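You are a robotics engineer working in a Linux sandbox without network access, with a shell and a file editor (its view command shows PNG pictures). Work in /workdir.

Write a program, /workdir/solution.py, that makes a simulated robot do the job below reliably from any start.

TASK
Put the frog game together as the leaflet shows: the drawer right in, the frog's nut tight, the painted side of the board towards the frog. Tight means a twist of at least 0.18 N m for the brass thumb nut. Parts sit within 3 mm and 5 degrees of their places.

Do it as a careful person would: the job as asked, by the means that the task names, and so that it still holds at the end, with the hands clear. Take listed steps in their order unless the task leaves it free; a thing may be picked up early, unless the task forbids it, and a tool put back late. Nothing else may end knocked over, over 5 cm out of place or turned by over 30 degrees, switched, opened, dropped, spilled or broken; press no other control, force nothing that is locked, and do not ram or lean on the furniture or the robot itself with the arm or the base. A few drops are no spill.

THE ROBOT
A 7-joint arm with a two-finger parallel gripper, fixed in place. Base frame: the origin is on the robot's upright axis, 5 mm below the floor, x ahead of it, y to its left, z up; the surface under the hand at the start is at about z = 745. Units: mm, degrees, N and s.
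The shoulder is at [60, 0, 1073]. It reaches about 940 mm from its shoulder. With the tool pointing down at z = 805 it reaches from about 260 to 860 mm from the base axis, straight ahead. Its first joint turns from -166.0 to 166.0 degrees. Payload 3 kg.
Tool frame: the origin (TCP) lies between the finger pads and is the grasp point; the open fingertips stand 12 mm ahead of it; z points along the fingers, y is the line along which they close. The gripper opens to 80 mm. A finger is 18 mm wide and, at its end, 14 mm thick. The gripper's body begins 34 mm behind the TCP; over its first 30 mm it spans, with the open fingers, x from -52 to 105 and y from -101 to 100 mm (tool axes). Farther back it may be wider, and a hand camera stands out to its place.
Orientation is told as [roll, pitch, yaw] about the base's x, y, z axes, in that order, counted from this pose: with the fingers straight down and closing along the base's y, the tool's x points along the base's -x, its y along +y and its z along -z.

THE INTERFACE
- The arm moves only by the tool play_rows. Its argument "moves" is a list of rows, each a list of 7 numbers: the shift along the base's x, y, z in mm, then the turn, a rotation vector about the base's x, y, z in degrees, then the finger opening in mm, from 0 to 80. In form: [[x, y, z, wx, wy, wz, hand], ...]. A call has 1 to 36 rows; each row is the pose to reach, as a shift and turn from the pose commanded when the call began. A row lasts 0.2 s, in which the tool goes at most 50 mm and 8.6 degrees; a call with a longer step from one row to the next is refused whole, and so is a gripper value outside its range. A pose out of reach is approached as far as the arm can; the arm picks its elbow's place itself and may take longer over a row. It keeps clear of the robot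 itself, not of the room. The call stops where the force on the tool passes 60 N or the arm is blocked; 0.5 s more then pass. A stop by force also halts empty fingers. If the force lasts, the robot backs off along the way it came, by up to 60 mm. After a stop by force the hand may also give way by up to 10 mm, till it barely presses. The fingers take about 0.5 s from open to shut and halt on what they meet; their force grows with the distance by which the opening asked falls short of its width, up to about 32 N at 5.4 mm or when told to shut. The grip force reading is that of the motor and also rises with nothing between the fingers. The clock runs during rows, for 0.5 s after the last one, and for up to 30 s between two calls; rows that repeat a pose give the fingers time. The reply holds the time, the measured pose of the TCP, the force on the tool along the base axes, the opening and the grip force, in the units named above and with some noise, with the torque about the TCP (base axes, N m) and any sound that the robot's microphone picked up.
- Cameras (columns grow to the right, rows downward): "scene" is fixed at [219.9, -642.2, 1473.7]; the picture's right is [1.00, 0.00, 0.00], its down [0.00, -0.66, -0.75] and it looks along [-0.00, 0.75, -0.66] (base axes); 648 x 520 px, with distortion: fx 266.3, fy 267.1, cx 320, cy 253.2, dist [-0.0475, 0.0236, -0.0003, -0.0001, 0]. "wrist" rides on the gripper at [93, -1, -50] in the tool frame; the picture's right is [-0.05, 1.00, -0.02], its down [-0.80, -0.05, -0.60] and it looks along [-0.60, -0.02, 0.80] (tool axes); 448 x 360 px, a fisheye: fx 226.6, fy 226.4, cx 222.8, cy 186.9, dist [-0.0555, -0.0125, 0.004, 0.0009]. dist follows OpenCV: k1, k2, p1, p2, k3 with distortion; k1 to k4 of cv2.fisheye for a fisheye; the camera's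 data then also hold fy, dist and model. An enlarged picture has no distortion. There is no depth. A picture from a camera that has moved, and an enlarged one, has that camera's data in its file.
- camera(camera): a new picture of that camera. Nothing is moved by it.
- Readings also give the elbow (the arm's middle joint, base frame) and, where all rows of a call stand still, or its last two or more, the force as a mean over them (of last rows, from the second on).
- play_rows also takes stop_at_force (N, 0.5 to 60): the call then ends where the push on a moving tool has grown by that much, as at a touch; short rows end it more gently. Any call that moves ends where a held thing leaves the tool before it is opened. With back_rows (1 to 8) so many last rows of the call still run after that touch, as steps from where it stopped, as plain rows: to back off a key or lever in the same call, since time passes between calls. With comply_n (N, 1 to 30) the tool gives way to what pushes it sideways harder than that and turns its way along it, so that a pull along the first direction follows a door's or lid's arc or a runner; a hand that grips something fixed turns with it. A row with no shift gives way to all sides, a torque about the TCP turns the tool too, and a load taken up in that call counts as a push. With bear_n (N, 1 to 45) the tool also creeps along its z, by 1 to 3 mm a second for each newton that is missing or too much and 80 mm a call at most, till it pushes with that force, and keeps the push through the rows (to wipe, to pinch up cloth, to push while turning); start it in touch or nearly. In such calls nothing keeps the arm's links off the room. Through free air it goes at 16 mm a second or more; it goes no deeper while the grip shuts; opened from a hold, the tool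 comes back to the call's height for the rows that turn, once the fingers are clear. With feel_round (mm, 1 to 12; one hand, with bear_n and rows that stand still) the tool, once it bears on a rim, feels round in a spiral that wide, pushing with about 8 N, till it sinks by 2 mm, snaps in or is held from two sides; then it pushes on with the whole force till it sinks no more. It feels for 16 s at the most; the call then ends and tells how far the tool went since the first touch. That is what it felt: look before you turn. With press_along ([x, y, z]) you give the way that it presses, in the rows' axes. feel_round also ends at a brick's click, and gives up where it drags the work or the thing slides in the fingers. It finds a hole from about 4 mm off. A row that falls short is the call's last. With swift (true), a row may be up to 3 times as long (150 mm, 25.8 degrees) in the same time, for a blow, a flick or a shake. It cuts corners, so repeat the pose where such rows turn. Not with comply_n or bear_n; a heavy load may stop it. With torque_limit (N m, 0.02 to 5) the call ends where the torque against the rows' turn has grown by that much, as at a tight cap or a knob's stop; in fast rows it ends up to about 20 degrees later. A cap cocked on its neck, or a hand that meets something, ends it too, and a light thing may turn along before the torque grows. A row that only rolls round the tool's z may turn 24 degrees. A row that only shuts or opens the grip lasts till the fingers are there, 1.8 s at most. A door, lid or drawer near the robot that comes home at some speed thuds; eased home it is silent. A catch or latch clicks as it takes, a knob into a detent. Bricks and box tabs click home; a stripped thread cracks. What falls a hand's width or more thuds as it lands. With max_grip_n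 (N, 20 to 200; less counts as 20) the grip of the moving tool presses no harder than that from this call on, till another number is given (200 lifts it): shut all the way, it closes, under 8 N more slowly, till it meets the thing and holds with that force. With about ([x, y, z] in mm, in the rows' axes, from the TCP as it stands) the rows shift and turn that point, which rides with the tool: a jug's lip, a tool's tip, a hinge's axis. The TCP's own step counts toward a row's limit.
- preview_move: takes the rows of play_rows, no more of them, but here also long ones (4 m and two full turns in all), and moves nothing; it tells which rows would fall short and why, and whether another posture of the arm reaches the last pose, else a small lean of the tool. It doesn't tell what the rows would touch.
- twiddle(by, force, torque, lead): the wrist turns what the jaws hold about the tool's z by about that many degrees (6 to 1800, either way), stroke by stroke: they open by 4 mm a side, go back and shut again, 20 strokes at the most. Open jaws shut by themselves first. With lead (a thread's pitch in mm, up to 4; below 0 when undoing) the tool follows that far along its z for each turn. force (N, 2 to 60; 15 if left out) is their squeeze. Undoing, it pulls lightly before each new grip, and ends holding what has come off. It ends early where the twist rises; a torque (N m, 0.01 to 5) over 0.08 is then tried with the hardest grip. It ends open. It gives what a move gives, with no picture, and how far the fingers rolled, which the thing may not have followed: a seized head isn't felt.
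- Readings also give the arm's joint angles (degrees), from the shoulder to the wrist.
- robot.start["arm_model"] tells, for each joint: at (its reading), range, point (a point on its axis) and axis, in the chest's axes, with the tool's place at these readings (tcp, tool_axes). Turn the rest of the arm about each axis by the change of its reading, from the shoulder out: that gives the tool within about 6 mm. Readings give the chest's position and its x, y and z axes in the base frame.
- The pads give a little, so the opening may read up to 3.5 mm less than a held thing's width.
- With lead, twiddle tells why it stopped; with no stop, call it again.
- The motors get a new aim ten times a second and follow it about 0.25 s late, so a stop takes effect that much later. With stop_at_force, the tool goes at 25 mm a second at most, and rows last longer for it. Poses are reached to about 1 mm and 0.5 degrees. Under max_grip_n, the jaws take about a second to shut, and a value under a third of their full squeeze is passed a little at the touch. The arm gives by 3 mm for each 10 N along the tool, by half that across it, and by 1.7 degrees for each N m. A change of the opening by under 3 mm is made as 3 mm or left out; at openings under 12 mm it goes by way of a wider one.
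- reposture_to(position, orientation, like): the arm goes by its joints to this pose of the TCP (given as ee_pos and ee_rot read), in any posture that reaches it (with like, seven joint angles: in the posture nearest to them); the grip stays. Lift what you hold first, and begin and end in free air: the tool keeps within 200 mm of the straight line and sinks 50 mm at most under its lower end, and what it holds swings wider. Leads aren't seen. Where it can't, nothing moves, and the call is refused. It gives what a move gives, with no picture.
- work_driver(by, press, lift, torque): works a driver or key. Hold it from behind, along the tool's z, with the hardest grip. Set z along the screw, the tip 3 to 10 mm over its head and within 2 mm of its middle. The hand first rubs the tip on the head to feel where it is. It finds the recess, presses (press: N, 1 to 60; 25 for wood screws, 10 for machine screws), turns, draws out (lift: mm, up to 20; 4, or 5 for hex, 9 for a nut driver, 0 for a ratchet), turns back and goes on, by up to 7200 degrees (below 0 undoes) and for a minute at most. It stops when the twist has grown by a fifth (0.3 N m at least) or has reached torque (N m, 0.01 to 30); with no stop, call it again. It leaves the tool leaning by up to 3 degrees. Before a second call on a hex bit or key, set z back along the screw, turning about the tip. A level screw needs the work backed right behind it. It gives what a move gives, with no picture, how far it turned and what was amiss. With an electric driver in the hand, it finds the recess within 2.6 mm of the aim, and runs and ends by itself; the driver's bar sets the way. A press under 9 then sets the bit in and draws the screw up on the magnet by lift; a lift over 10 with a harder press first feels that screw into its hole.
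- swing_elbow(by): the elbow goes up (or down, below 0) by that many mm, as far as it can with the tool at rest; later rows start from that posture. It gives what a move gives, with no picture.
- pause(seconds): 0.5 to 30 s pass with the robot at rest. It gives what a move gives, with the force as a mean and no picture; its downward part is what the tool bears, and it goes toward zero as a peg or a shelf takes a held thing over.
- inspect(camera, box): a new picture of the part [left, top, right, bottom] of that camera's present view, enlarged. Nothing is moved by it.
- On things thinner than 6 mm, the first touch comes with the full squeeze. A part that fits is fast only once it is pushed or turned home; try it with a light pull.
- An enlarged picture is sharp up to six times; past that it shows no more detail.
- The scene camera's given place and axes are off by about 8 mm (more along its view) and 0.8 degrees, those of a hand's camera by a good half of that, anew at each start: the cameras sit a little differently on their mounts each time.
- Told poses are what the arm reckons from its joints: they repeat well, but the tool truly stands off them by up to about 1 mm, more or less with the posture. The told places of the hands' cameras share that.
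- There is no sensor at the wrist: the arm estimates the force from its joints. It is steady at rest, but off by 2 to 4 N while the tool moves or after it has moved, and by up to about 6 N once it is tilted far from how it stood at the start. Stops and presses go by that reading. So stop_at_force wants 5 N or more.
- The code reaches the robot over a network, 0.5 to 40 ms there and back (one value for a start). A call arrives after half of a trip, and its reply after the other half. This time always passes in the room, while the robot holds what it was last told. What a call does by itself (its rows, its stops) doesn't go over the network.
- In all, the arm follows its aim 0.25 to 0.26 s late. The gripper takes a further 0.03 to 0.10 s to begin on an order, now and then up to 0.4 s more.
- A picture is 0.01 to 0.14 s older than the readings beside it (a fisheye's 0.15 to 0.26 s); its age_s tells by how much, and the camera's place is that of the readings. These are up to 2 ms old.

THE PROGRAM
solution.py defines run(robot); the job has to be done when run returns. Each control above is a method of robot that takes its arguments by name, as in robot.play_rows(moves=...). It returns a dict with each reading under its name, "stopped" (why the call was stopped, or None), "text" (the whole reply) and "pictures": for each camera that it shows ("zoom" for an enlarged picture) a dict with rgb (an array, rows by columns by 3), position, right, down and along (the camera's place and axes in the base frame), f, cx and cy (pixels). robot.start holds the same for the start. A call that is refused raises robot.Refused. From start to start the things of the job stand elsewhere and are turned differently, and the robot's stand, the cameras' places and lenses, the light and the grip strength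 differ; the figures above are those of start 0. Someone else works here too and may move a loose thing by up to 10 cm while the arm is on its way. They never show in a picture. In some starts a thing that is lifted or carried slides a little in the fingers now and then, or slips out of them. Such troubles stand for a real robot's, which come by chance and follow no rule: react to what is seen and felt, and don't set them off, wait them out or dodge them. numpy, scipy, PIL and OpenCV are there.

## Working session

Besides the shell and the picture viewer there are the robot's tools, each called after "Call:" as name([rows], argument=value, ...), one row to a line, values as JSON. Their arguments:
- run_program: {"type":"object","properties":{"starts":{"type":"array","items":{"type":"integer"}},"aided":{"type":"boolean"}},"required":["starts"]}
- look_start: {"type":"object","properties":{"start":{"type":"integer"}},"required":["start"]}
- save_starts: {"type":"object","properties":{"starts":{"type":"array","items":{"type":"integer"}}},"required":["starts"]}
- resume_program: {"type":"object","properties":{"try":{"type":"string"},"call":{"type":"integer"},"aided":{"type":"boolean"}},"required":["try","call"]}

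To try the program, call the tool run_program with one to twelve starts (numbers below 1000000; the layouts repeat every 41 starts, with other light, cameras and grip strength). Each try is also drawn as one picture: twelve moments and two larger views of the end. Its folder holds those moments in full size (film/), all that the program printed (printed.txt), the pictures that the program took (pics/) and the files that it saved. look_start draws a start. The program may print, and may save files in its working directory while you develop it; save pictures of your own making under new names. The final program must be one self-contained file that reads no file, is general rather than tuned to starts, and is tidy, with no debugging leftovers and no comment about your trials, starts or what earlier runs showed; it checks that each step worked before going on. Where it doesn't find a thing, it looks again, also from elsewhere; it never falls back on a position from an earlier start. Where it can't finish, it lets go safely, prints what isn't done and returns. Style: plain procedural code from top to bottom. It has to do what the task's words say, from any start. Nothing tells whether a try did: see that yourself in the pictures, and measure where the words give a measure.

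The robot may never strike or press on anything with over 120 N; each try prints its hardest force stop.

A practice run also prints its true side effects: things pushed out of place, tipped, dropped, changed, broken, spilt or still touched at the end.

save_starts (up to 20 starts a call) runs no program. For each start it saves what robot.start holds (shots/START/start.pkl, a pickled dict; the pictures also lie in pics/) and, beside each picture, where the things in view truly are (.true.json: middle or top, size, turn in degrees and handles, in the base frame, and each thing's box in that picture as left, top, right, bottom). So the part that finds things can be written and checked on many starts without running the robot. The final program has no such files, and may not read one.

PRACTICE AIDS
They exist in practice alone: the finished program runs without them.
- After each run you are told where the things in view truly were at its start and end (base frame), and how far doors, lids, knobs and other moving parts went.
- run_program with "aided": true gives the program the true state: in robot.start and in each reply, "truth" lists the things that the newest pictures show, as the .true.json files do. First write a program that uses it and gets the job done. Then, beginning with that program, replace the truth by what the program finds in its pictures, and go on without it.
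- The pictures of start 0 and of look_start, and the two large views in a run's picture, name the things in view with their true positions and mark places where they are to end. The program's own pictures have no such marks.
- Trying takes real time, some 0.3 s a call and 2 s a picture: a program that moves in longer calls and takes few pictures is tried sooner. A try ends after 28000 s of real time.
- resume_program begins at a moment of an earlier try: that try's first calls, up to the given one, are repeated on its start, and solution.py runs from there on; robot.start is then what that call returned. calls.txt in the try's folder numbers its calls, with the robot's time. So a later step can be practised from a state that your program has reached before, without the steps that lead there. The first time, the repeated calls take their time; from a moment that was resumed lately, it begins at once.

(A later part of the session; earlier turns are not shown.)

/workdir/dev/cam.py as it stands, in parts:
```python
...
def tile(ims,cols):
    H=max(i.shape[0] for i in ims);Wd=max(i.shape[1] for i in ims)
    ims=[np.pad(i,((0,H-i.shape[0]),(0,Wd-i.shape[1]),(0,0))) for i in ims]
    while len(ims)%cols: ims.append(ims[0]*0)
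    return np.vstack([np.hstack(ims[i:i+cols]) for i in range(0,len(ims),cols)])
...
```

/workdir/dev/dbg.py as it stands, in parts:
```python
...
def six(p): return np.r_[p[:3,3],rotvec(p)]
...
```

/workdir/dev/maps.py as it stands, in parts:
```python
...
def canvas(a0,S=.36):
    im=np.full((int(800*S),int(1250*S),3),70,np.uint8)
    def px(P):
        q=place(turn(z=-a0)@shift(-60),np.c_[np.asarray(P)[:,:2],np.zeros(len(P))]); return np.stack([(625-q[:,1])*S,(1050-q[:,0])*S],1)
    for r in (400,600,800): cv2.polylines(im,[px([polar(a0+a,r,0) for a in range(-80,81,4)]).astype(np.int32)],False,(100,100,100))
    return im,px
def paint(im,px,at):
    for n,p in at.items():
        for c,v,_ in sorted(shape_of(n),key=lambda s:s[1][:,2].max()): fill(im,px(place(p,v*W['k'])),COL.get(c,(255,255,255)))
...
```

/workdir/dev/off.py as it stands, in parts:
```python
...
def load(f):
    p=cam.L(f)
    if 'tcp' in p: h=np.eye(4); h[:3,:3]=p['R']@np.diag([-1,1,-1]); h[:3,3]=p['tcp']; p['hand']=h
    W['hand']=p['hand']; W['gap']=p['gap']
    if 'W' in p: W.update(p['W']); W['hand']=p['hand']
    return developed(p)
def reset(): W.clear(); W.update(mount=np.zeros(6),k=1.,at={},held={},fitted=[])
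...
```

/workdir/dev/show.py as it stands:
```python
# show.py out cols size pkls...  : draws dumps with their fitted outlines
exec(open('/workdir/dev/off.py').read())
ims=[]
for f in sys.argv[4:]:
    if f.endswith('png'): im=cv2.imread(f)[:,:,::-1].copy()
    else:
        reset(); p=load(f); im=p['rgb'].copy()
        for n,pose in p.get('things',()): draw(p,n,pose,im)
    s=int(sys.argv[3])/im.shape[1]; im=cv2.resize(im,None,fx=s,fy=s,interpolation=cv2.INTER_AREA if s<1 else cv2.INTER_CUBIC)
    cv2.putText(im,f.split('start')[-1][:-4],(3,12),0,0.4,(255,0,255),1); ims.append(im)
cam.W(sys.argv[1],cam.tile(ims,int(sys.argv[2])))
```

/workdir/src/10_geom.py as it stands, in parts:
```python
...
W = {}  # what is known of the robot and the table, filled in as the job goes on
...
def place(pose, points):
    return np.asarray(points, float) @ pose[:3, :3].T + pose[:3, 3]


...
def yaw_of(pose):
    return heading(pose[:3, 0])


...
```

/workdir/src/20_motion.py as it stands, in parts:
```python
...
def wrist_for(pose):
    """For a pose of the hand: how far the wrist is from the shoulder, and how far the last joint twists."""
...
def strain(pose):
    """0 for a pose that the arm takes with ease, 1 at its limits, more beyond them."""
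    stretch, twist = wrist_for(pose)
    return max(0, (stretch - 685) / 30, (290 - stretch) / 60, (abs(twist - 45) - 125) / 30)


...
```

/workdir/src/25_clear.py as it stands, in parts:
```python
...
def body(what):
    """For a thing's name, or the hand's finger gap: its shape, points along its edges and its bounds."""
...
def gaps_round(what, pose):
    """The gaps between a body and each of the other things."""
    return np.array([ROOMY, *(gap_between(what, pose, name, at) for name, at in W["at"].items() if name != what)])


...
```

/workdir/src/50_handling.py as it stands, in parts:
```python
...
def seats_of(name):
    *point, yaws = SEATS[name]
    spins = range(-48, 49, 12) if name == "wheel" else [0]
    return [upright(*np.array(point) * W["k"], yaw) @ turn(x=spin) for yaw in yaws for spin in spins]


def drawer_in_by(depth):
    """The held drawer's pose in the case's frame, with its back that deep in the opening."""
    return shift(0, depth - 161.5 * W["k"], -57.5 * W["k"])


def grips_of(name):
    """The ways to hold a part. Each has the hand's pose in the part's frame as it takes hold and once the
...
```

Call:
run_program(starts=[2,3,4,6,7,8,9,10,11,12,14,16])

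```text
start 2: the program crashed; ended at 108 s after 65 calls; force stops 0; side effects: rana drawer is still touched; picture: runs/021_start2/film.png
truly, at the start (base frame, mm): frog game case middle [529.0, 445.0, 795.0], turned -65.0 degrees; scoring drawer middle [396.0, 758.0, 758.0], turned -144.0 degrees; green frog middle [583.0, 92.0, 765.0], turned 148.0 degrees; paddle wheel middle [680.0, 484.0, 748.0], turned 162.0 degrees; painted back board middle [800.0, 222.0, 801.0], turned 116.0 degrees; brass hoop middle [678.0, 195.0, 774.0], turned 114.0 degrees; brass hoop middle [714.0, 113.0, 774.0], turned 114.0 degrees; brass thumb nut middle [779.0, -21.0, 742.0], turned -86.0 degrees
truly, at the end (base frame, mm): frog game case middle [529.0, 445.0, 795.0], turned -65.0 degrees; scoring drawer middle [396.0, 758.0, 787.0], turned -144.0 degrees; paddle wheel middle [680.0, 484.0, 748.0], turned 162.0 degrees; painted back board middle [800.0, 222.0, 801.0], turned 116.0 degrees; brass hoop middle [678.0, 195.0, 774.0], turned 114.0 degrees; brass hoop middle [714.0, 113.0, 774.0], turned 114.0 degrees; brass thumb nut middle [779.0, -21.0, 742.0], turned -86.0 degrees
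  return _methods._mean(a, axis=axis, dtype=dtype,
  ret = ret.dtype.type(ret / rcount)
Traceback (most recent call last):
  File "solution.py", line 1366, in run
    work()
    ~~~~^^
  File "solution.py", line 1373, in work
    if put_in(name):
       ~~~~~~^^^^^^
  File "solution.py", line 1338, in put_in
    if not set_aside(name):
           ~~~~~~~~~^^^^^^
  File "solution.py", line 1067, in set_aside
    if pose is None or not pick_up(name, grip) or not measure_load(name, grip):
                                                      ~~~~~~~~~~~~^^^^^^^^^^^^
  File "solution.py", line 1020, in measure_load
    slid = fit([pic], name, start, slack, (12, 8, 4, 2, 1.2, 1), hand)
  File "solution.py", line 589, in fit
    edges = [find_edges(p, outline_of(p, name, varied(values)), varied(values), reach) for p in pics]
             ~~~~~~~~~~^^^^^^^^^^^^^^^^^^^^^^^^^^^^^^^^^^^^^^^^^^^^^^^^^^^^^^^^^^^^^^^
  File "solution.py", line 541, in find_edges
    steps = np.arange(-span, span, 0.5)
ValueError: arange: cannot compute length

start 3: the program ran to its end; ended at 501 s after 251 calls; force stops 0; side effects: none; picture: runs/021_start3/film.png
truly, at the start (base frame, mm): frog game case middle [442.0, 356.0, 796.0], turned 83.0 degrees; scoring drawer middle [123.0, 557.0, 761.0], turned -54.0 degrees; green frog middle [598.0, 194.0, 768.0], turned 121.0 degrees; paddle wheel middle [336.0, 664.0, 752.0], turned 23.0 degrees; painted back board middle [699.0, 273.0, 802.0], turned 115.0 degrees; brass hoop middle [549.0, 102.0, 776.0], turned -13.0 degrees; brass hoop middle [466.0, 121.0, 776.0], turned -13.0 degrees; brass thumb nut middle [802.0, 154.0, 747.0], turned 58.0 degrees; drilled block middle [508.0, 111.0, 749.0], turned 167.0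 degrees
truly, at the end (base frame, mm): frog game case middle [328.0, 414.0, 796.0], turned 65.0 degrees; scoring drawer middle [340.0, 409.0, 770.0], turned 65.0 degrees; green frog middle [321.0, 435.0, 833.0], turned 65.0 degrees; paddle wheel middle [336.0, 664.0, 752.0], turned 23.0 degrees; painted back board middle [699.0, 273.0, 802.0], turned 115.0 degrees; brass hoop middle [549.0, 102.0, 776.0], turned -13.0 degrees; brass hoop middle [466.0, 121.0, 776.0], turned -13.0 degrees; brass thumb nut middle [802.0, 154.0, 747.0], turned 58.0 degrees; grooved block middle [699.0, 273.0, 752.0], turned -65.0 degrees
Not done: nut, wheel, first hoop, second hoop, board,

start 4: the program ran to its end; ended at 448 s after 228 calls; force stops 0; side effects: none; picture: runs/021_start4/film.png
truly, at the start (base frame, mm): frog game case middle [388.0, 604.0, 795.0], turned -49.0 degrees; scoring drawer middle [119.0, 763.0, 759.0], turned -110.0 degrees; green frog middle [542.0, 307.0, 766.0], turned -16.0 degrees; paddle wheel middle [249.0, 509.0, 750.0], turned 106.0 degrees; painted back board middle [632.0, 487.0, 802.0], turned 128.0 degrees; brass hoop middle [522.0, 435.0, 775.0], turned 154.0 degrees; brass hoop middle [600.0, 397.0, 775.0], turned 154.0 degrees; brass thumb nut middle [714.0, 312.0, 744.0], turned 153.0 degrees; drilled block middle [561.0, 416.0, 746.0], turned -26.0 degrees
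truly, at the end (base frame, mm): frog game case middle [414.0, 601.0, 795.0], turned -124.0 degrees; scoring drawer middle [404.0, 609.0, 768.0], turned -124.0 degrees; green frog middle [418.0, 580.0, 833.0], turned -124.0 degrees; paddle wheel middle [249.0, 509.0, 750.0], turned 106.0 degrees; painted back board middle [632.0, 487.0, 802.0], turned 128.0 degrees; brass hoop middle [522.0, 435.0, 775.0], turned 154.0 degrees; brass hoop middle [600.0, 397.0, 775.0], turned 154.0 degrees; brass thumb nut middle [714.0, 312.0, 744.0], turned 153.0 degrees; drilled block middle [561.0, 416.0, 746.0], turned -26.0 degrees; grooved block middle [632.0, 487.0, 750.0], turned -52.0 degrees
Not done: nut, wheel, first hoop, second hoop, board,

start 6: the program ran to its end; ended at 473 s after 251 calls; force stops 0; side effects: none; picture: runs/021_start6/film.png
truly, at the start (base frame, mm): frog game case middle [604.0, 367.0, 801.0], turned 83.0 degrees; scoring drawer middle [365.0, 565.0, 764.0], turned -107.0 degrees; green frog middle [760.0, 90.0, 771.0], turned 148.0 degrees; paddle wheel middle [557.0, 613.0, 754.0], turned 52.0 degrees; painted back board middle [930.0, 135.0, 807.0], turned 118.0 degrees; brass hoop middle [634.0, 41.0, 780.0], turned 135.0 degrees; brass hoop middle [698.0, -23.0, 780.0], turned 135.0 degrees; brass thumb nut middle [746.0, -125.0, 748.0], turned 23.0 degrees; drilled block middle [666.0, 9.0, 750.0], turned -45.0 degrees
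truly, at the end (base frame, mm): frog game case middle [527.0, 382.0, 801.0], turned 69.0 degrees; scoring drawer middle [539.0, 377.0, 773.0], turned 69.0 degrees; green frog middle [518.0, 403.0, 840.0], turned 68.0 degrees; paddle wheel middle [557.0, 613.0, 754.0], turned 52.0 degrees; painted back board middle [930.0, 135.0, 807.0], turned 118.0 degrees; brass hoop middle [634.0, 41.0, 780.0], turned 135.0 degrees; brass hoop middle [698.0, -23.0, 780.0], turned 135.0 degrees; brass thumb nut middle [746.0, -125.0, 748.0], turned 23.0 degrees; drilled block middle [666.0, 9.0, 750.0], turned -45.0 degrees
Not done: frog, nut, wheel, first hoop, second hoop, board,

start 7: the program ran to its end; ended at 970 s after 424 calls; force stops 0; side effects: none; picture: runs/021_start7/film.png
truly, at the start (base frame, mm): frog game case middle [441.0, 583.0, 797.0], turned -3.0 degrees; scoring drawer middle [180.0, 713.0, 758.0], turned -40.0 degrees; green frog middle [694.0, 406.0, 766.0], turned 138.0 degrees; paddle wheel middle [373.0, 442.0, 749.0], turned 137.0 degrees; painted back board middle [735.0, 495.0, 803.0], turned 128.0 degrees; brass hoop middle [679.0, 271.0, 775.0], turned 2.0 degrees; brass hoop middle [587.0, 267.0, 775.0], turned 2.0 degrees; brass thumb nut middle [781.0, 219.0, 743.0], turned 176.0 degrees
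truly, at the end (base frame, mm): frog game case middle [260.0, 694.0, 797.0], turned 55.0 degrees; scoring drawer middle [273.0, 686.0, 768.0], turned 55.0 degrees; green frog middle [257.0, 717.0, 836.0], turned 55.0 degrees; paddle wheel middle [203.0, 495.0, 749.0], turned 120.0 degrees; painted back board middle [735.0, 495.0, 803.0], turned 128.0 degrees; brass hoop middle [679.0, 271.0, 775.0], turned 2.0 degrees; brass hoop middle [587.0, 267.0, 775.0], turned 2.0 degrees; brass thumb nut middle [280.0, 757.0, 818.0], turned 73.0 degrees; drilled block middle [633.0, 269.0, 745.0], turned -178.0 degrees
Not done: nut, wheel, first hoop, second hoop, board,

start 8: the program ran to its end; ended at 299 s after 149 calls; force stops 0; side effects: none; picture: runs/021_start8/film.png
truly, at the start (base frame, mm): frog game case middle [499.0, 347.0, 796.0], turned -18.0 degrees; scoring drawer middle [247.0, 598.0, 757.0], turned -129.0 degrees; green frog middle [560.0, 52.0, 764.0], turned 17.0 degrees; paddle wheel middle [455.0, 654.0, 747.0], turned 160.0 degrees; painted back board middle [750.0, 230.0, 803.0], turned 141.0 degrees; brass hoop middle [646.0, 120.0, 774.0], turned 136.0 degrees; brass hoop middle [714.0, 54.0, 774.0], turned 136.0 degrees; brass thumb nut middle [603.0, -7.0, 741.0], turned 136.0 degrees
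truly, at the end (base frame, mm): frog game case middle [468.0, 375.0, 796.0], turned -24.0 degrees; scoring drawer middle [247.0, 598.0, 757.0], turned -129.0 degrees; green frog middle [560.0, 52.0, 764.0], turned 17.0 degrees; paddle wheel middle [455.0, 654.0, 747.0], turned 160.0 degrees; painted back board middle [750.0, 230.0, 803.0], turned 141.0 degrees; brass hoop middle [646.0, 120.0, 774.0], turned 136.0 degrees; brass hoop middle [714.0, 54.0, 774.0], turned 136.0 degrees; brass thumb nut middle [603.0, -7.0, 741.0], turned 136.0 degrees; drilled block middle [680.0, 87.0, 743.0], turned -44.0 degrees; grooved block middle [750.0, 230.0, 747.0], turned -39.0 degrees
Not done: drawer, frog, nut, wheel, first hoop, second hoop, board,

start 9: the program ran to its end; ended at 1321 s after 655 calls; force stops 7, the hardest at 64 N; side effects: none; picture: runs/021_start9/film.png
truly, at the start (base frame, mm): frog game case middle [399.0, 281.0, 803.0], turned 123.0 degrees; scoring drawer middle [267.0, 614.0, 764.0], turned 57.0 degrees; green frog middle [551.0, 23.0, 771.0], turned 144.0 degrees; paddle wheel middle [486.0, 436.0, 754.0], turned -176.0 degrees; painted back board middle [715.0, 260.0, 810.0], turned 123.0 degrees; brass hoop middle [620.0, 119.0, 781.0], turned 106.0 degrees; brass hoop middle [647.0, 27.0, 781.0], turned -74.0 degrees; brass thumb nut middle [784.0, 20.0, 747.0], turned -124.0 degrees
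truly, at the end (base frame, mm): frog game case middle [500.0, 266.0, 803.0], turned -94.0 degrees; scoring drawer middle [486.0, 267.0, 773.0], turned -94.0 degrees; green frog middle [516.0, 247.0, 844.0], turned -93.0 degrees; paddle wheel middle [452.0, 269.0, 843.0], turned 86.0 degrees; painted back board middle [571.0, 260.0, 877.0], turned -94.0 degrees; brass hoop middle [447.0, 184.0, 836.0], turned -94.0 degrees; brass hoop middle [458.0, 353.0, 836.0], turned 87.0 degrees; brass thumb nut middle [517.0, 199.0, 825.0], turned -48.0 degrees; grooved block middle [715.0, 260.0, 754.0], turned -57.0 degrees; drilled block middle [633.0, 73.0, 750.0], turned -74.0 degrees

start 10: the program ran to its end; ended at 786 s after 342 calls; force stops 0; side effects: none; picture: runs/021_start10/film.png
truly, at the start (base frame, mm): frog game case middle [478.0, 503.0, 811.0], turned 26.0 degrees; scoring drawer middle [196.0, 688.0, 772.0], turned -160.0 degrees; green frog middle [509.0, 278.0, 779.0], turned -116.0 degrees; paddle wheel middle [307.0, 560.0, 762.0], turned -131.0 degrees; painted back board middle [736.0, 378.0, 817.0], turned -81.0 degrees; brass hoop middle [612.0, 370.0, 789.0], turned 130.0 degrees; brass hoop middle [673.0, 298.0, 789.0], turned 130.0 degrees; brass thumb nut middle [687.0, 126.0, 756.0], turned 66.0 degrees; drilled block middle [643.0, 334.0, 758.0], turned -50.0 degrees
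truly, at the end (base frame, mm): frog game case middle [390.0, 465.0, 811.0], turned 11.0 degrees; scoring drawer middle [392.0, 450.0, 781.0], turned 12.0 degrees; green frog middle [403.0, 485.0, 851.0], turned 12.0 degrees; paddle wheel middle [307.0, 560.0, 762.0], turned -131.0 degrees; painted back board middle [736.0, 378.0, 817.0], turned -81.0 degrees; brass hoop middle [612.0, 370.0, 789.0], turned 130.0 degrees; brass hoop middle [673.0, 298.0, 789.0], turned 130.0 degrees; brass thumb nut middle [449.0, 498.0, 834.0], turned -179.0 degrees; drilled block middle [643.0, 334.0, 758.0], turned -50.0 degrees; grooved block middle [736.0, 378.0, 762.0], turned -81.0 degrees
Not done: wheel, first hoop, second hoop, board,

start 11: the program ran to its end; ended at 378 s after 196 calls; force stops 0; side effects: none; picture: runs/021_start11/film.png
truly, at the start (base frame, mm): frog game case middle [379.0, 447.0, 791.0], turned -103.0 degrees; scoring drawer middle [175.0, 768.0, 755.0], turned -92.0 degrees; green frog middle [443.0, 263.0, 762.0], turned 56.0 degrees; paddle wheel middle [327.0, 638.0, 746.0], turned 26.0 degrees; painted back board middle [660.0, 354.0, 797.0], turned 173.0 degrees; brass hoop middle [534.0, 315.0, 770.0], turned 123.0 degrees; brass hoop middle [582.0, 242.0, 770.0], turned 123.0 degrees; brass thumb nut middle [624.0, 86.0, 740.0], turned 126.0 degrees; drilled block middle [558.0, 278.0, 742.0], turned -57.0 degrees
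truly, at the end (base frame, mm): frog game case middle [358.0, 419.0, 791.0], turned -128.0 degrees; scoring drawer middle [348.0, 428.0, 764.0], turned -128.0 degrees; green frog middle [443.0, 263.0, 762.0], turned 56.0 degrees; paddle wheel middle [327.0, 638.0, 746.0], turned 26.0 degrees; painted back board middle [660.0, 354.0, 797.0], turned 173.0 degrees; brass hoop middle [534.0, 315.0, 770.0], turned 123.0 degrees; brass hoop middle [582.0, 242.0, 770.0], turned 123.0 degrees; brass thumb nut middle [624.0, 86.0, 740.0], turned 126.0 degrees; grooved block middle [660.0, 354.0, 746.0], turned -7.0 degrees; drilled block middle [558.0, 278.0, 742.0], turned -57.0 degrees
Not done: drawer, frog, nut, wheel, first hoop, second hoop, board,

start 12: the program ran to its end; ended at 448 s after 225 calls; force stops 0; side effects: none; picture: runs/021_start12/film.png
truly, at the start (base frame, mm): frog game case middle [598.0, 449.0, 789.0], turned -64.0 degrees; scoring drawer middle [344.0, 715.0, 753.0], turned -169.0 degrees; green frog middle [489.0, 251.0, 759.0], turned 112.0 degrees; paddle wheel middle [335.0, 442.0, 743.0], turned -97.0 degrees; painted back board middle [832.0, 229.0, 796.0], turned 104.0 degrees; brass hoop middle [691.0, 216.0, 768.0], turned 103.0 degrees; brass hoop middle [712.0, 130.0, 768.0], turned 103.0 degrees; brass thumb nut middle [627.0, 108.0, 737.0], turned 33.0 degrees
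truly, at the end (base frame, mm): frog game case middle [564.0, 448.0, 789.0], turned -132.0 degrees; scoring drawer middle [554.0, 457.0, 761.0], turned -132.0 degrees; green frog middle [564.0, 425.0, 827.0], turned -132.0 degrees; paddle wheel middle [335.0, 442.0, 743.0], turned -97.0 degrees; painted back board middle [832.0, 229.0, 796.0], turned 104.0 degrees; brass hoop middle [691.0, 216.0, 768.0], turned 103.0 degrees; brass hoop middle [712.0, 130.0, 768.0], turned 103.0 degrees; brass thumb nut middle [627.0, 108.0, 737.0], turned 33.0 degrees; drilled block middle [702.0, 173.0, 739.0], turned -77.0 degrees; grooved block middle [832.0, 229.0, 743.0], turned -76.0 degrees
Not done: nut, wheel, first hoop, second hoop, board,

start 14: the program ran to its end; ended at 695 s after 289 calls; force stops 1, the hardest at 60 N; side effects: none; picture: runs/021_start14/film.png
truly, at the start (base frame, mm): frog game case middle [488.0, 432.0, 797.0], turned -47.0 degrees; scoring drawer middle [129.0, 497.0, 758.0], turned -63.0 degrees; green frog middle [476.0, 197.0, 765.0], turned 122.0 degrees; paddle wheel middle [374.0, 300.0, 748.0], turned 31.0 degrees; painted back board middle [751.0, 308.0, 804.0], turned 155.0 degrees; brass hoop middle [629.0, 242.0, 775.0], turned 145.0 degrees; brass hoop middle [707.0, 187.0, 775.0], turned 145.0 degrees; brass thumb nut middle [583.0, 34.0, 741.0], turned -146.0 degrees; drilled block middle [668.0, 215.0, 743.0], turned -35.0 degrees
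truly, at the end (base frame, mm): frog game case middle [388.0, 543.0, 797.0], turned -86.0 degrees; scoring drawer middle [371.0, 541.0, 767.0], turned -85.0 degrees; green frog middle [406.0, 527.0, 839.0], turned -85.0 degrees; paddle wheel middle [374.0, 300.0, 748.0], turned 31.0 degrees; painted back board middle [751.0, 308.0, 804.0], turned 155.0 degrees; brass hoop middle [629.0, 242.0, 775.0], turned 145.0 degrees; brass hoop middle [707.0, 187.0, 775.0], turned 145.0 degrees; brass thumb nut middle [414.0, 478.0, 822.0], turned 26.0 degrees; drilled block middle [668.0, 215.0, 743.0], turned -35.0 degrees; grooved block middle [751.0, 308.0, 748.0], turned -25.0 degrees
Not done: nut, wheel, first hoop, second hoop, board,

start 16: the program ran to its end; ended at 317 s after 150 calls; force stops 0; side effects: none; picture: runs/021_start16/film.png
truly, at the start (base frame, mm): frog game case middle [558.0, -220.0, 812.0], turned 107.0 degrees; scoring drawer middle [627.0, 111.0, 772.0], turned -106.0 degrees; green frog middle [512.0, -440.0, 780.0], turned 39.0 degrees; paddle wheel middle [851.0, 54.0, 762.0], turned -85.0 degrees; painted back board middle [690.0, -593.0, 819.0], turned 78.0 degrees; brass hoop middle [601.0, -482.0, 789.0], turned 95.0 degrees; brass hoop middle [609.0, -579.0, 789.0], turned 95.0 degrees; brass thumb nut middle [472.0, -597.0, 756.0], turned 118.0 degrees
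truly, at the end (base frame, mm): frog game case middle [582.0, -208.0, 812.0], turned 149.0 degrees; scoring drawer middle [627.0, 111.0, 772.0], turned -106.0 degrees; green frog middle [512.0, -440.0, 780.0], turned 39.0 degrees; paddle wheel middle [851.0, 54.0, 762.0], turned -85.0 degrees; painted back board middle [690.0, -593.0, 819.0], turned 78.0 degrees; brass hoop middle [601.0, -482.0, 789.0], turned 95.0 degrees; brass hoop middle [609.0, -579.0, 789.0], turned 95.0 degrees; brass thumb nut middle [472.0, -597.0, 756.0], turned 118.0 degrees; drilled block middle [605.0, -530.0, 758.0], turned -85.0 degrees
Not done: drawer, frog, nut, wheel, first hoop, second hoop, board,
```

```bash
cd /workdir; for s in 3 4 6 8 11 12 16; do dev/lg.py 021_start$s | grep -v 'again\|pushed' | head -16; done
```

```text
== 021_start3
[52] [4.2 5.5 0.5 -0.1 -0.1 0.2] 0.9 740.2 0.2 0.1 0.6 0.7 0.8 [(0.77), (0.71)] 0.71 0.59
[52] room 31.84 0.00 5371.94
[52] slide 10 0.00
[55] 055_look_case [2.1 5.2 0.0 -0. -0. 3.55] 0.08
[55] AMISS drawer
[76] room 32.07 1.16 5232.26
[76] slide 12 0.00
[89] 089_look_case [-3.3 0.6 0.0 0. -0.0 -0.63] 0.95
[89] room 2.41 2.41 2.41
[109] 109_held_drawer [0.4 -0.0 -2.5 -0.0 0.1 0.] 0.71
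[130] 130_look_case [0.4 3.3 0.2 0. 0. -0.26] 0.91
[152] 152_held_frog [2.5 -0.0 -0.1 0.1 2.6 -0.35] 0.81
[167] 167_look_frog [0.1 0.5 0. -0. -0. 0.46] 0.50
[167] sits frog True 2.29 0.56
[167] plan nut inf None
== 021_start4
[52] [1.8 2.0 3.2 -0.3 -0.1 0.1] 0.9 736.8 0.4 0.2 0.8 0.7 0.8 [(0.29), (0.31)] 0.28 0.60
[52] room 43.98 10.45 637.82
[52] slide 16 180.00
[65] room 10.59 10.59 10.59
[104] 104_look_case [0.2 2.4 -0.0 0. 0. -0.18] 0.97
[129] 129_held_frog [2.2 0.0 1.2 -0.1 2.3 0.08] 0.84
[136] lowered frog (0, 0) [-0.3 1.5 1.8 0.2 -0.0 -0.15]
[144] plan nut inf None
[144] aside nut None
[144] AMISS nut
[165] plan nut inf None
[165] aside nut None
[165] AMISS nut
[186] plan nut inf None
[186] aside nut None
== 021_start6
[52] [-0.7 -3.5 -5.5 -0.1 -0. 0.3] 1.0 742.6 0.5 0.2 0.8 0.7 0.7 [(0.67), (0.68)] 0.70 0.57
[52] room 28.41 0.08 4473.98
[52] slide 6 0.00
[55] 055_look_case [-8.0 -1.7 -0.0 -0. 0. -3.4] 0.04
[55] AMISS drawer
[76] room 27.05 0.14 473.11
[76] slide 4 0.00
[89] room 0.20 0.20 0.20
[130] 130_look_case [0.9 3.3 0.0 -0. 0. -0.04] 0.96
[146] 146_held_frog [1.2 -0.0 -0.2 -0.5 0.8 -1.57] 0.87
[152] 152_held_frog [2.1 0.1 -0.3 0.1 3.3 -0.14] 0.72
[159] lowered frog (0, 0) [0.0 -0.3 2.5 -0.0 0.0 -0.19]
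[167] 167_look_frog [-0.1 0.8 0. -0. -0. -0.15] 0.49
[167] sits frog True 2.91 0.07
[167] AMISS frog
== 021_start8
[52] [-1.1 1.6 -6.4 0.2 0.3 0.2] 1.0 731.8 0.4 0.1 0.8 0.7 0.8 [(0.62), (0.59)] 0.77 0.93
[52] room 27.28 0.00 737.78
[52] slide 4 0.00
[65] room 0.01 0.01 0.01
[65] plan drawer inf None
[65] aside drawer None
[65] AMISS drawer
[86] room 0.00 0.00 0.00
[86] plan drawer inf None
[86] aside drawer None
[86] AMISS drawer
[107] room 0.00 0.00 0.00
[107] plan drawer inf None
[107] aside drawer None
[107] AMISS drawer
== 021_start11
[52] [-3.4 3.8 -3.9 0.5 0.4 -0.2] 0.9 732.7 0.3 0.1 0.7 0.6 0.8 [(0.68), (0.59)] 0.72 0.83
[52] room 29.24 0.65 29.60
[52] slide 6 180.00
[55] 055_look_case [-3.0 2.6 0.0 0. -0. 0.81] 0.11
[55] AMISS drawer
[76] room 32.35 1.10 34.65
[76] slide 9 180.00
[89] room 2.73 2.73 2.73
[133] 133_look_knob [-2.4 1.2 0. -0. 0. 0.71] 0.82
[133] sits drawer True 2.71 0.71
[133] AMISS drawer
[154] AMISS drawer
[175] AMISS drawer
== 021_start12
[52] [-5.6 3.1 2.1 -0.1 0.1 0.5] 0.9 730.2 0.5 0.2 0.7 0.7 0.8 [(0.69), (0.71)] 0.58 0.85
[52] room 38.08 5.24 53.80
[52] slide 15 180.00
[65] room 6.58 6.58 6.58
[85] 085_held_drawer [-0.1 -0. -2.0 -0. -0.3 0.] 0.66
[101] 101_look_case [0.2 2.5 -0.0 -0. 0. -0.36] 0.97
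[126] 126_held_frog [3.1 -0.1 -0.7 0.0 2.5 -0.37] 0.74
[141] sits frog True 2.32 0.38
[141] plan nut inf None
[141] aside nut None
[141] AMISS nut
[162] plan nut inf None
[162] aside nut None
[162] AMISS nut
[183] plan nut inf None
== 021_start16
[52] [-1.9 -2.6 0.5 0.0 0.1 -0.4] 1.0 747.7 0.4 0.1 0.7 0.6 0.8 [(0.45), (0.43)] 0.52 0.75
[52] room 30.16 0.09 1450.75
[52] slide 10 0.00
[65] room 0.00 0.00 0.00
[65] plan drawer inf None
[65] aside drawer None
[65] AMISS drawer
[87] room 0.00 0.00 0.00
[87] plan drawer inf None
[87] aside drawer None
[87] AMISS drawer
[108] room 0.00 0.00 0.00
[108] plan drawer inf None
[108] aside drawer None
[108] AMISS drawer
```

```bash
cd /workdir; for s in 7 14 10; do dev/lg.py 021_start$s | grep -v 'again\|pushed\|room\|slide' | head -24; done;  dev/lg.py 021_start9 | grep -v 'again\|pushed' | head -60
```

```text
== 021_start7
[52] [-3.5 -0.7 5.2 0.1 -0.0 -0.0] 1.0 736.5 0.5 0.3 0.8 0.7 0.8 [(0.72), (0.64)] 0.73 0.62
[52] aside wheel [203.2 494.2 749.8 0. 0. 120.]
[88] AMISS drawer
[127] 127_held_drawer [-1.9 0. -2.6 0. 7.6 -0.] 0.57
[142] 142_look_case [-0.6 5.0 -0.0 -0. -0. -0.72] 0.17
[145] 145_look_case [-0.5 5.2 0.1 -0. -0. -0.07] 0.29
[145] AMISS drawer
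[186] 186_look_drawer [-3.3 -13.2 -0.0 -0. -0. -0.56] 0.88
[215] 215_look_case [0.4 5.7 -0.0 -0. 0. 0.13] 0.97
[234] 234_held_frog [0.5 -0.1 -1.6 -0.3 0.8 -4.49] 0.86
[240] 240_held_frog [2.0 -0.3 -0.4 -0.1 2.2 -0.07] 0.75
[255] sits frog True 2.05 0.49
[340] 340_look_nut [-0.4 -0.1 0. 0. 0. -0.32] 0.25
[340] sits nut False 0.00 0.00
[340] AMISS nut
[361] AMISS nut
[382] AMISS nut
[403] AMISS nut
== 021_start14
[52] [-1.7 -0.1 -7.3 0.3 0.0 0.2] 1.0 733.3 0.5 0.2 0.7 0.6 0.7 [(0.72), (0.76)] 0.74 0.78
[60] play_rows row 29: the force on the tool passed its limit at 60 N (the readings are from after the stop); the [] [300.1 578.5 809.2] [-1. -1.1 1.3] gap 43.50 j 4.80 1
[60] slid row 29: the force on the tool passed its limit at 60 N (the readings are from after the stop); the commanded pose is now the measured one 40.5 [-1. -1.1 1.3] [0
[105] 105_look_case [-0.0 2.8 0.0 0. -0. 0.07] 0.89
[130] 130_held_frog [2.7 -0.1 -1.2 -0.4 2. -0.64] 0.77
[205] 205_look_case [-6.5 -2.6 0.1 0. 0. 2.29] 0.09
[205] AMISS nut
[226] AMISS nut
[247] AMISS nut
[268] AMISS nut
== 021_start10
[52] [7.3 -2.6 13.9 -0.2 0.3 0.1] 1.0 748.6 0.1 -0.1 0.7 0.6 0.8 [(0.66), (0.59)] 0.66 0.81
[52] aside frog [570.1 124.9 748.6 0. 0. 90.]
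[71] play_rows row 7: TOUCH [583.1 124.7 791.4] [0.9 0.2 -2.4] gap 40.90 j -7.40 7.20
[87] 087_look_case [-2.2 -0.3 -0.3 0. 0. -0.07] 0.94
[87] plan drawer inf None
[87] aside drawer [291.2 738.7 748.6 0. 0. 150.]
[148] 148_look_case [0.1 3.8 0.0 -0. 0. 0.12] 0.97
[208] 208_held_nut [-0.5 -0.1 0.0 -0. -0.0 -0.] 0.49
[256] 256_look_case [-3.5 10.3 0.0 0. 0.0 -9.67] 0.98
[258] 258_look_nut [0.6 1.0 0. 0. -0. -0.7] 0.46
[258] plan wheel inf None
[258] aside wheel None
[258] AMISS wheel
[279] AMISS wheel
[300] AMISS wheel
[321] AMISS wheel
== 021_start9
[52] [0.0 2.0 -6.7 -0.1 0.2 0.2] 1.0 738.1 0.4 0.1 0.8 0.6 0.8 [(0.71), (0.62)] 0.63 0.61
[52] room 63.39 35.30 4063.36
[52] aside wheel [411.2 585.2 751.9 0. 0. 60.]
[67] play_rows row 5: the held thing left the tool; the commanded pose is now the measured one [] [484.9 443. 917.6] [-1.2 -0.9 1.2] gap 0.00 j -2.70 -30.20
[70] room 61.38 14.05 4063.25
[70] aside wheel [447.8 537.7 751.9 0. 0. 120.]
[73] 073_look_wheel [0. 0. 0. 0. -0. 0.] 0.00
[73] AMISS drawer
[94] room 60.28 14.08 4020.96
[94] slide 21 0.00
[101] play_rows row 3: the force on the tool passed its limit at 60 N (the readings are from after the stop); the c [] [460.4 216.3 813.4] [-3.9 -5.1 0.8] gap 43.70 j 3.0
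[101] slid row 3: the force on the tool passed its limit at 60 N (the readings are from after the stop); the commanded pose is now the measured one 40.9 [-3.9 -5.1 0.8] [
[107] 107_look_case [-2.1 0.0 0.2 -0. -0. -0.22] 0.88
[107] room 60.53 13.91 4215.90
[107] slide 21 0.00
[114] play_rows row 4: the force on the tool passed its limit at 60 N (the readings are from after the stop); the c [] [473.5 219.1 813.2] [-1.8 -2.5 -0.5] gap 43.70 j 4.
[114] slid row 4: the force on the tool passed its limit at 60 N (the readings are from after the stop); the commanded pose is now the measured one 40.9 [-1.8 -2.5 -0.5] 
[120] 120_look_case [-2.0 -0.2 0.2 -0. -0. -0.15] 0.89
[120] room 58.35 13.26 4128.29
[120] slide 20 0.00
[127] play_rows row 6: the force on the tool passed its limit at 64 N (the readings are from after the stop); the c [] [498.4 226.9 813.3] [-0.7 -0.3 0.4] gap 43.70 j 6.1
[127] slid row 6: the force on the tool passed its limit at 64 N (the readings are from after the stop); the commanded pose is now the measured one 40.9 [-0.7 -0.3 0.4] [
[133] room 57.37 14.44 2874.45
[133] slide 27 180.00
[140] play_rows row 5: the force on the tool passed its limit at 60 N (the readings are from after the stop); the c [] [506.9 236.8 813.] [-1.3 -1.9 -1.5] gap 43.70 j 1.7
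[140] slid row 5: the force on the tool passed its limit at 60 N (the readings are from after the stop); the commanded pose is now the measured one 40.9 [-1.3 -1.9 -1.5] 
[146] room 57.88 13.65 1454.46
[146] slide 26 180.00
[153] play_rows row 3: the force on the tool passed its limit at 60 N (the readings are from after the stop); the c [] [511. 240.3 812.7] [-2.1 -1. 0.2] gap 43.70 j 2.80 
[153] slid row 3: the force on the tool passed its limit at 60 N (the readings are from after the stop); the commanded pose is now the measured one 40.9 [-2.1 -1. 0.2] [-
[159] room 56.20 12.66 1261.30
[159] slide 26 180.00
[166] play_rows row 9: the force on the tool passed its limit at 60 N (the readings are from after the stop); the c [] [537.4 271.9 812.8] [-2.7 -1.8 -0.2] gap 43.70 j 5.
[166] slid row 9: the force on the tool passed its limit at 60 N (the readings are from after the stop); the commanded pose is now the measured one 40.9 [-2.7 -1.8 -0.2] 
[172] room 54.18 13.03 3151.45
[172] slide 23 180.00
[186] room 15.72 15.72 15.72
[189] 189_look_case [0.1 18.6 0.0 0. -0. -0.26] 0.25
[189] AMISS drawer
[210] room 45.71 13.31 528.78
[210] slide 6 180.00
[217] play_rows row 2: the force on the tool passed its limit at 60 N (the readings are from after the stop); the c [] [505. 303.4 811.9] [-1.9 -0.3 -0.4] gap 43.90 j 64.
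[217] slid row 2: the force on the tool passed its limit at 60 N (the readings are from after the stop); the commanded pose is now the measured one 41.1 [-1.9 -0.3 -0.4] 
[223] room 44.58 13.09 541.18
[223] slide 6 180.00
[236] room 12.72 12.72 12.72
[254] play_rows row 4: the held thing left the tool; the commanded pose is now the measured one [] [258. 571.8 925.2] [-1.8 -2.1 0.2] gap 0.00 j 77.90 -39.70
[254] AMISS drawer
[275] room 12.65 12.65 12.65
[310] 310_look_case [0.1 3.0 0.2 -0. -0.0 0.68] 0.85
[333] play_rows row 7: the held thing left the tool; the commanded pose is now the measured one [] [569.2 19.6 811.5] [-1.8 -1. 1.] gap 0.00 j 136.20 -81.50
[333] AMISS frog
[414] lowered nut (0, 0) [-0.6 0.2 8.1 -0.1 0.0 0.27]
[598] 598_held_board [-0.2 -0. 1.0 0. -3.7 0.] 0.54
[604] 604_held_board [-0.3 0.0 1.3 0.0 -1.8 -0.01] 0.42
[610] lowered board (0, 0) [0.4 0.1 48.8 -0.2 -0.3 -0.19]
[613] 613_held_board [-0.3 0.0 1.6 -0. 1.1 -0.01] 0.42
[619] lowered board (0, 0) [0.0 0.0 48.4 -0.0 -0.3 -0.39]
[622] 622_held_board [-0.0 -0.0 1.6 -0. -0.8 0.01] 0.47
```

```bash
cd /workdir && for s in 7 14 10; do dev/lg.py -a 021_start$s | grep -A16 'plan nut' | grep -v 'look_nut.*0.9\|held_nut' | head -14; done; sed -n 193,202p runs/021_start14/calls.txt; python3 dev/show.py /tmp/a.png 3 450 runs/021_start7/340_look_nut.pkl runs/021_start14/205_look_case.pkl runs/021_start7/145_look_case.pkl runs/021_start11/133_look_knob.pkl runs/021_start6/167_look_frog.pkl runs/021_start9/604_held_board.pkl
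```

```text
[255] plan nut 21.3 (([0., 0., 18.3, 0., 0., 105.]), (-59.99999999999999))
[261] 261_look_nut [-0.1 -0.4 -0. -0. 0. 0.23] 1.00
[268] grip nut 23.9 24.5 [-0.2 0.7 0.1 0.1 -0.3 0.06]
[274] 274_look_case [0.2 -0.4 -0.2 -0. -0. -0.05] 0.98
[280] 280_look_case [-0.4 0.3 -0.0 -0. 0.0 0.03] 0.93
[285] play_rows row 8: TOUCH [280.7 757.9 834.9] [0.2 1.5 -0.2] gap 23.90 j -22.80 -34.80
[285] lowered nut (0, 0) [0.3 0.0 5.0 -0.0 -0.0 0.26]
[332] twiddle the twist at the wrist rose to the torque asked for [] [280.3 757.8 829.4] [-1. 0.8 -2.8] gap 39.00 j 16.50 -20.10
[332] tight 23
[338] 338_look_case [-0.8 -0.0 -0.1 0. 0. -0.55] 0.92
[340] 340_look_nut [-0.4 -0.1 0. 0. 0. -0.32] 0.25
[340] sits nut False 0.00 0.00
[340] AMISS nut
[361] again [0.0 -0.1 0.4 0. -0.0 0.02] 0.88
[145] plan nut 11.3 (([0., 0., 19.0, 0., 0., 75.]), (75.0))
[155] grip nut 25.3 25.7 [-0.0 0.0 0.1 -0. 0. 0.32]
[161] 161_look_case [-0.1 0.0 0.0 0. 0. -0.] 0.81
[167] 167_look_case [0.2 0.2 0.0 -0. 0. -0.] 0.82
[172] play_rows row 8: TOUCH [413.9 472.6 836.4] [0.4 0.6 1.] gap 25.30 j -1.00 -40.40
[172] lowered nut (0, 0) [-0.2 0.7 5.9 0.1 -0.0 0.13]
[191] twiddle the twist at the wrist rose to the torque asked for [] [412.8 473.5 834.2] [1.4 -0.3 -0.8] gap 40.50 j 17.00 7.00
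[193] twiddle the twist at the wrist rose to the torque asked for [] [413.2 473.5 833.] [1.5 -0.6 -0.4] gap 41.00 j 16.60 9.00
[195] twiddle the twist at the wrist rose to the torque asked for [] [413.1 475.8 834.1] [2.2 -0.8 -0.1] gap 40.50 j 15.60 15.80
[197] twiddle the twist at the wrist rose to the torque asked for [] [413.7 477.4 833.] [1.5 0.5 -1.5] gap 40.60 j 14.70 18.00
[199] twiddle the twist at the wrist rose to the torque asked for [] [414.4 477.9 832.9] [0.5 -0.1 0.7] gap 40.60 j 14.50 21.30
[199] tight 13
[205] 205_look_case [-6.5 -2.6 0.1 0. 0. 2.29] 0.09
[185] plan nut 14.4 (([0., 0., 18.6, 0., 0., 105.]), (45.0))
[198] grip nut 24.5 25.0 [-0.1 0.1 -0.3 0. -0. -0.13]
[204] 204_look_case [0.7 0.3 -0.1 -0. 0. 0.11] 0.82
[210] 210_look_case [-0.0 0.2 0.0 -0. 0.0 -0.07] 0.82
[213] play_rows row 8: TOUCH [448.6 498.2 850.2] [1.4 0.4 0.6] gap 24.50 j 17.40 -109.70
[213] lowered nut (0, 0) [-0.0 -0.1 6.5 -0.1 0.1 0.11]
[250] twiddle the twist at the wrist rose to the torque asked for [] [448.9 497.3 845.4] [1.8 1.5 2.] gap 38.80 j 31.20 -68.70
[250] tight 18
[256] 256_look_case [-3.5 10.3 0.0 0. 0.0 -9.67] 0.98
[258] 258_look_nut [0.6 1.0 0. 0. -0. -0.7] 0.46
[258] sits nut True 1.23 0.70
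[258] plan wheel inf None
[258] aside wheel None
193 461.9 s twiddle
194 463.6 s play_rows
195 479.4 s twiddle
196 481.1 s play_rows
197 496.6 s twiddle
198 498.5 s play_rows
199 514.3 s twiddle
200 515.4 s play_rows
201 516.7 s play_rows
202 518.1 s play_rows
```

View /tmp/a.png

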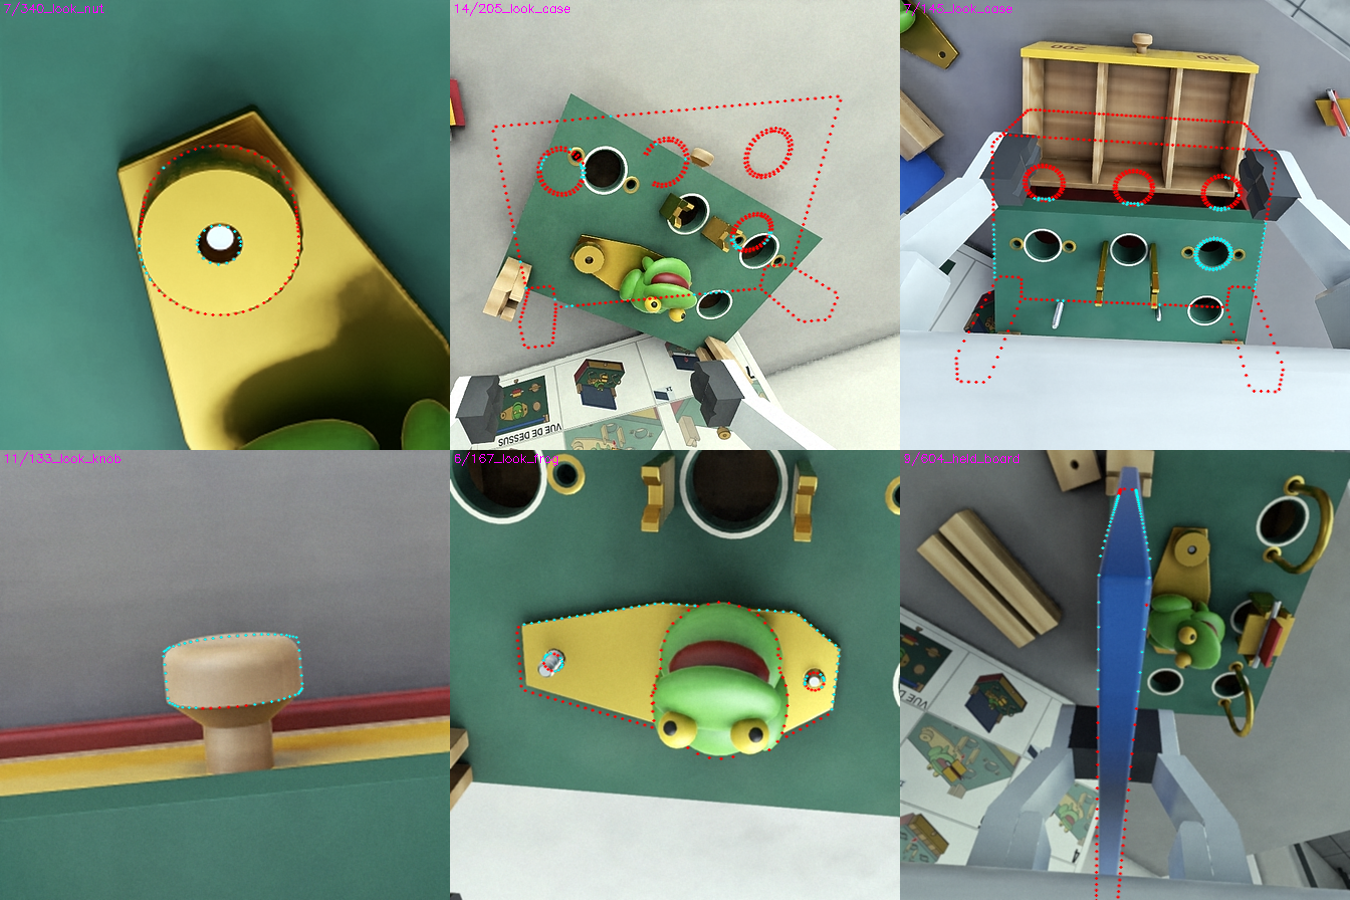

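```bash
cd /workdir && cat > dev/why.py <<'E'
exec(open('/workdir/dev/maps.py').read().split("if __name__")[0])
def why(h,gap):
    g=gaps_round(round(min(80,gap)),h); i=np.argmin(g); s=wrist_for(h)
    return f"str{s[0]:.0f} tw{s[1]:.0f} e{strain(h):.1f} {(['-']+list(W['at']))[i]} {g[i]:.1f} low{place(h,body(round(min(80,gap)))[1])[:,2].min()-W['table']:.0f}"
E
cat > /tmp/h.py <<'E'
exec(open('/workdir/dev/why.py').read())
ims=[]
for s,n in ((3,'nut'),(4,'nut'),(12,'nut'),(8,'drawer'),(16,'drawer'),(10,'wheel')):
    reset(); p=load(sorted(glob.glob(f'runs/021_start{s}/*step_{n}.pkl'))[-1]); pose=W['at'][n]; case=W['at']['case']
    print('==',s,n,W['k'])
    im,px=canvas(W['middle']); paint(im,px,W['at']); ims.append(im)
    G=grips_of(n)
    if n=='nut':
        if s==3:
          for g in G[:12:2]: print(round(yaw_of(g['take'])),why(pose@g['take'],g['width']+16),'|',why(case@seats_of(n)[0]@g['hold'],g['width']+8))
    elif n=='drawer':
        for g in G:
          if g['price']==0: print(six(g['take']),why(pose@g['take'],g['width']+16),'|',why(case@drawer_in_by(70)@g['hold'],14),'|',why(case@drawer_in_by(-15)@g['hold'],14))
    else:
        for g in G[::2]: print(six(g['take'])[3:],why(pose@g['take'],g['width']+16))
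cam.W('/tmp/a.png',cam.tile(ims,3))
E
python3 /tmp/h.py; grep -h 'tight\|plan nut' runs/020*/log.txt | cut -c1-120
```

```text
== 3 nut 0.9441206841739161
0 str679 tw68 e0.0 board -18.7 low5 | str463 tw6 e0.0 frog 3.1 low74
30 str679 tw98 e0.0 board 4.8 low5 | str463 tw36 e0.0 frog 3.1 low74
60 str679 tw128 e0.0 board 4.8 low5 | str463 tw66 e0.0 frog -0.4 low74
90 str679 tw158 e0.0 board 4.8 low5 | str463 tw96 e0.0 frog -3.2 low74
120 str679 tw188 e0.6 board 4.8 low5 | str463 tw126 e0.0 frog -3.2 low74
150 str679 tw218 e1.6 board -15.9 low5 | str463 tw156 e0.0 frog 3.0 low74
== 4 nut 0.9676056731106023
== 12 nut 0.9860894215941549
== 8 drawer 1.0637691300276355
[-39.89 -15.    29.61   0.     0.   -90.  ] str591 tw69 e0.0 drawer 7.3 low17 | str355 tw205 e1.2 case -1.1 low30 | str283 tw211 e1.4 case 9.8 low30
[-39.89 -15.    29.61   0.     0.    90.  ] str591 tw-111 e1.0 drawer 7.3 low17 | str355 tw25 e0.0 case 7.1 low30 | str283 tw31 e0.1 - 20.0 low30
[ 39.89 -15.    29.61   0.     0.   -90.  ] str518 tw66 e0.0 drawer 7.3 low17 | str393 tw214 e1.5 case -1.1 low30 | str327 tw220 e1.7 case 9.8 low30
[ 39.89 -15.    29.61   0.     0.    90.  ] str518 tw-114 e1.1 drawer 7.3 low17 | str393 tw34 e0.0 case 7.1 low30 | str327 tw40 e0.0 - 20.0 low30
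== 16 drawer 1.073211279979191
[-40.25 -15.    30.     0.     0.   -90.  ] str505 tw149 e0.0 drawer 7.2 low18 | str548 tw71 e0.0 case -1.0 low30 | str580 tw64 e0.0 case 9.6 low30
[-40.25 -15.    30.     0.     0.    90.  ] str505 tw-31 e0.0 drawer 7.2 low18 | str548 tw-109 e1.0 case 8.0 low30 | str580 tw-116 e1.2 drawer 16.7 low30
[ 40.25 -15.    30.     0.     0.   -90.  ] str468 tw156 e0.0 drawer 7.2 low18 | str473 tw68 e0.0 case -1.0 low30 | str510 tw61 e0.0 drawer -4.5 low30
[ 40.25 -15.    30.     0.     0.    90.  ] str468 tw-24 e0.0 drawer 7.2 low18 | str473 tw-112 e1.1 case 8.0 low30 | str510 tw-119 e1.3 drawer -4.5 low30
[250] plan nut 15.44 (array([ 0.  ,  0.  , 18.94,  0.  ,  0.  , 75.  ]), np.float64(75.0))
[319] tight 19
[190] plan nut 17.13 (array([ 0.  ,  0.  , 18.68,  0.  ,  0.  , 60.  ]), np.float64(90.0))
[253] tight 16
[142] plan nut 13.05 (array([ 0.  ,  0.  , 18.82,  0.  ,  0.  , 75.  ]), np.float64(165.0))
[211] tight 20
[191] plan nut 15.33 (array([  0.,   0.,  18.,   0.,   0., 105.]), np.float64(135.0))
[266] tight 23Traceback (most recent call last):
  File "/tmp/h.py", line 4, in <module>
    reset(); p=load(sorted(glob.glob(f'runs/021_start{s}/*step_{n}.pkl'))[-1]); pose=W['at'][n]; case=W['at']['case']
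                                                                                     ~~~~~~~^^^
KeyError: 'wheel'
```

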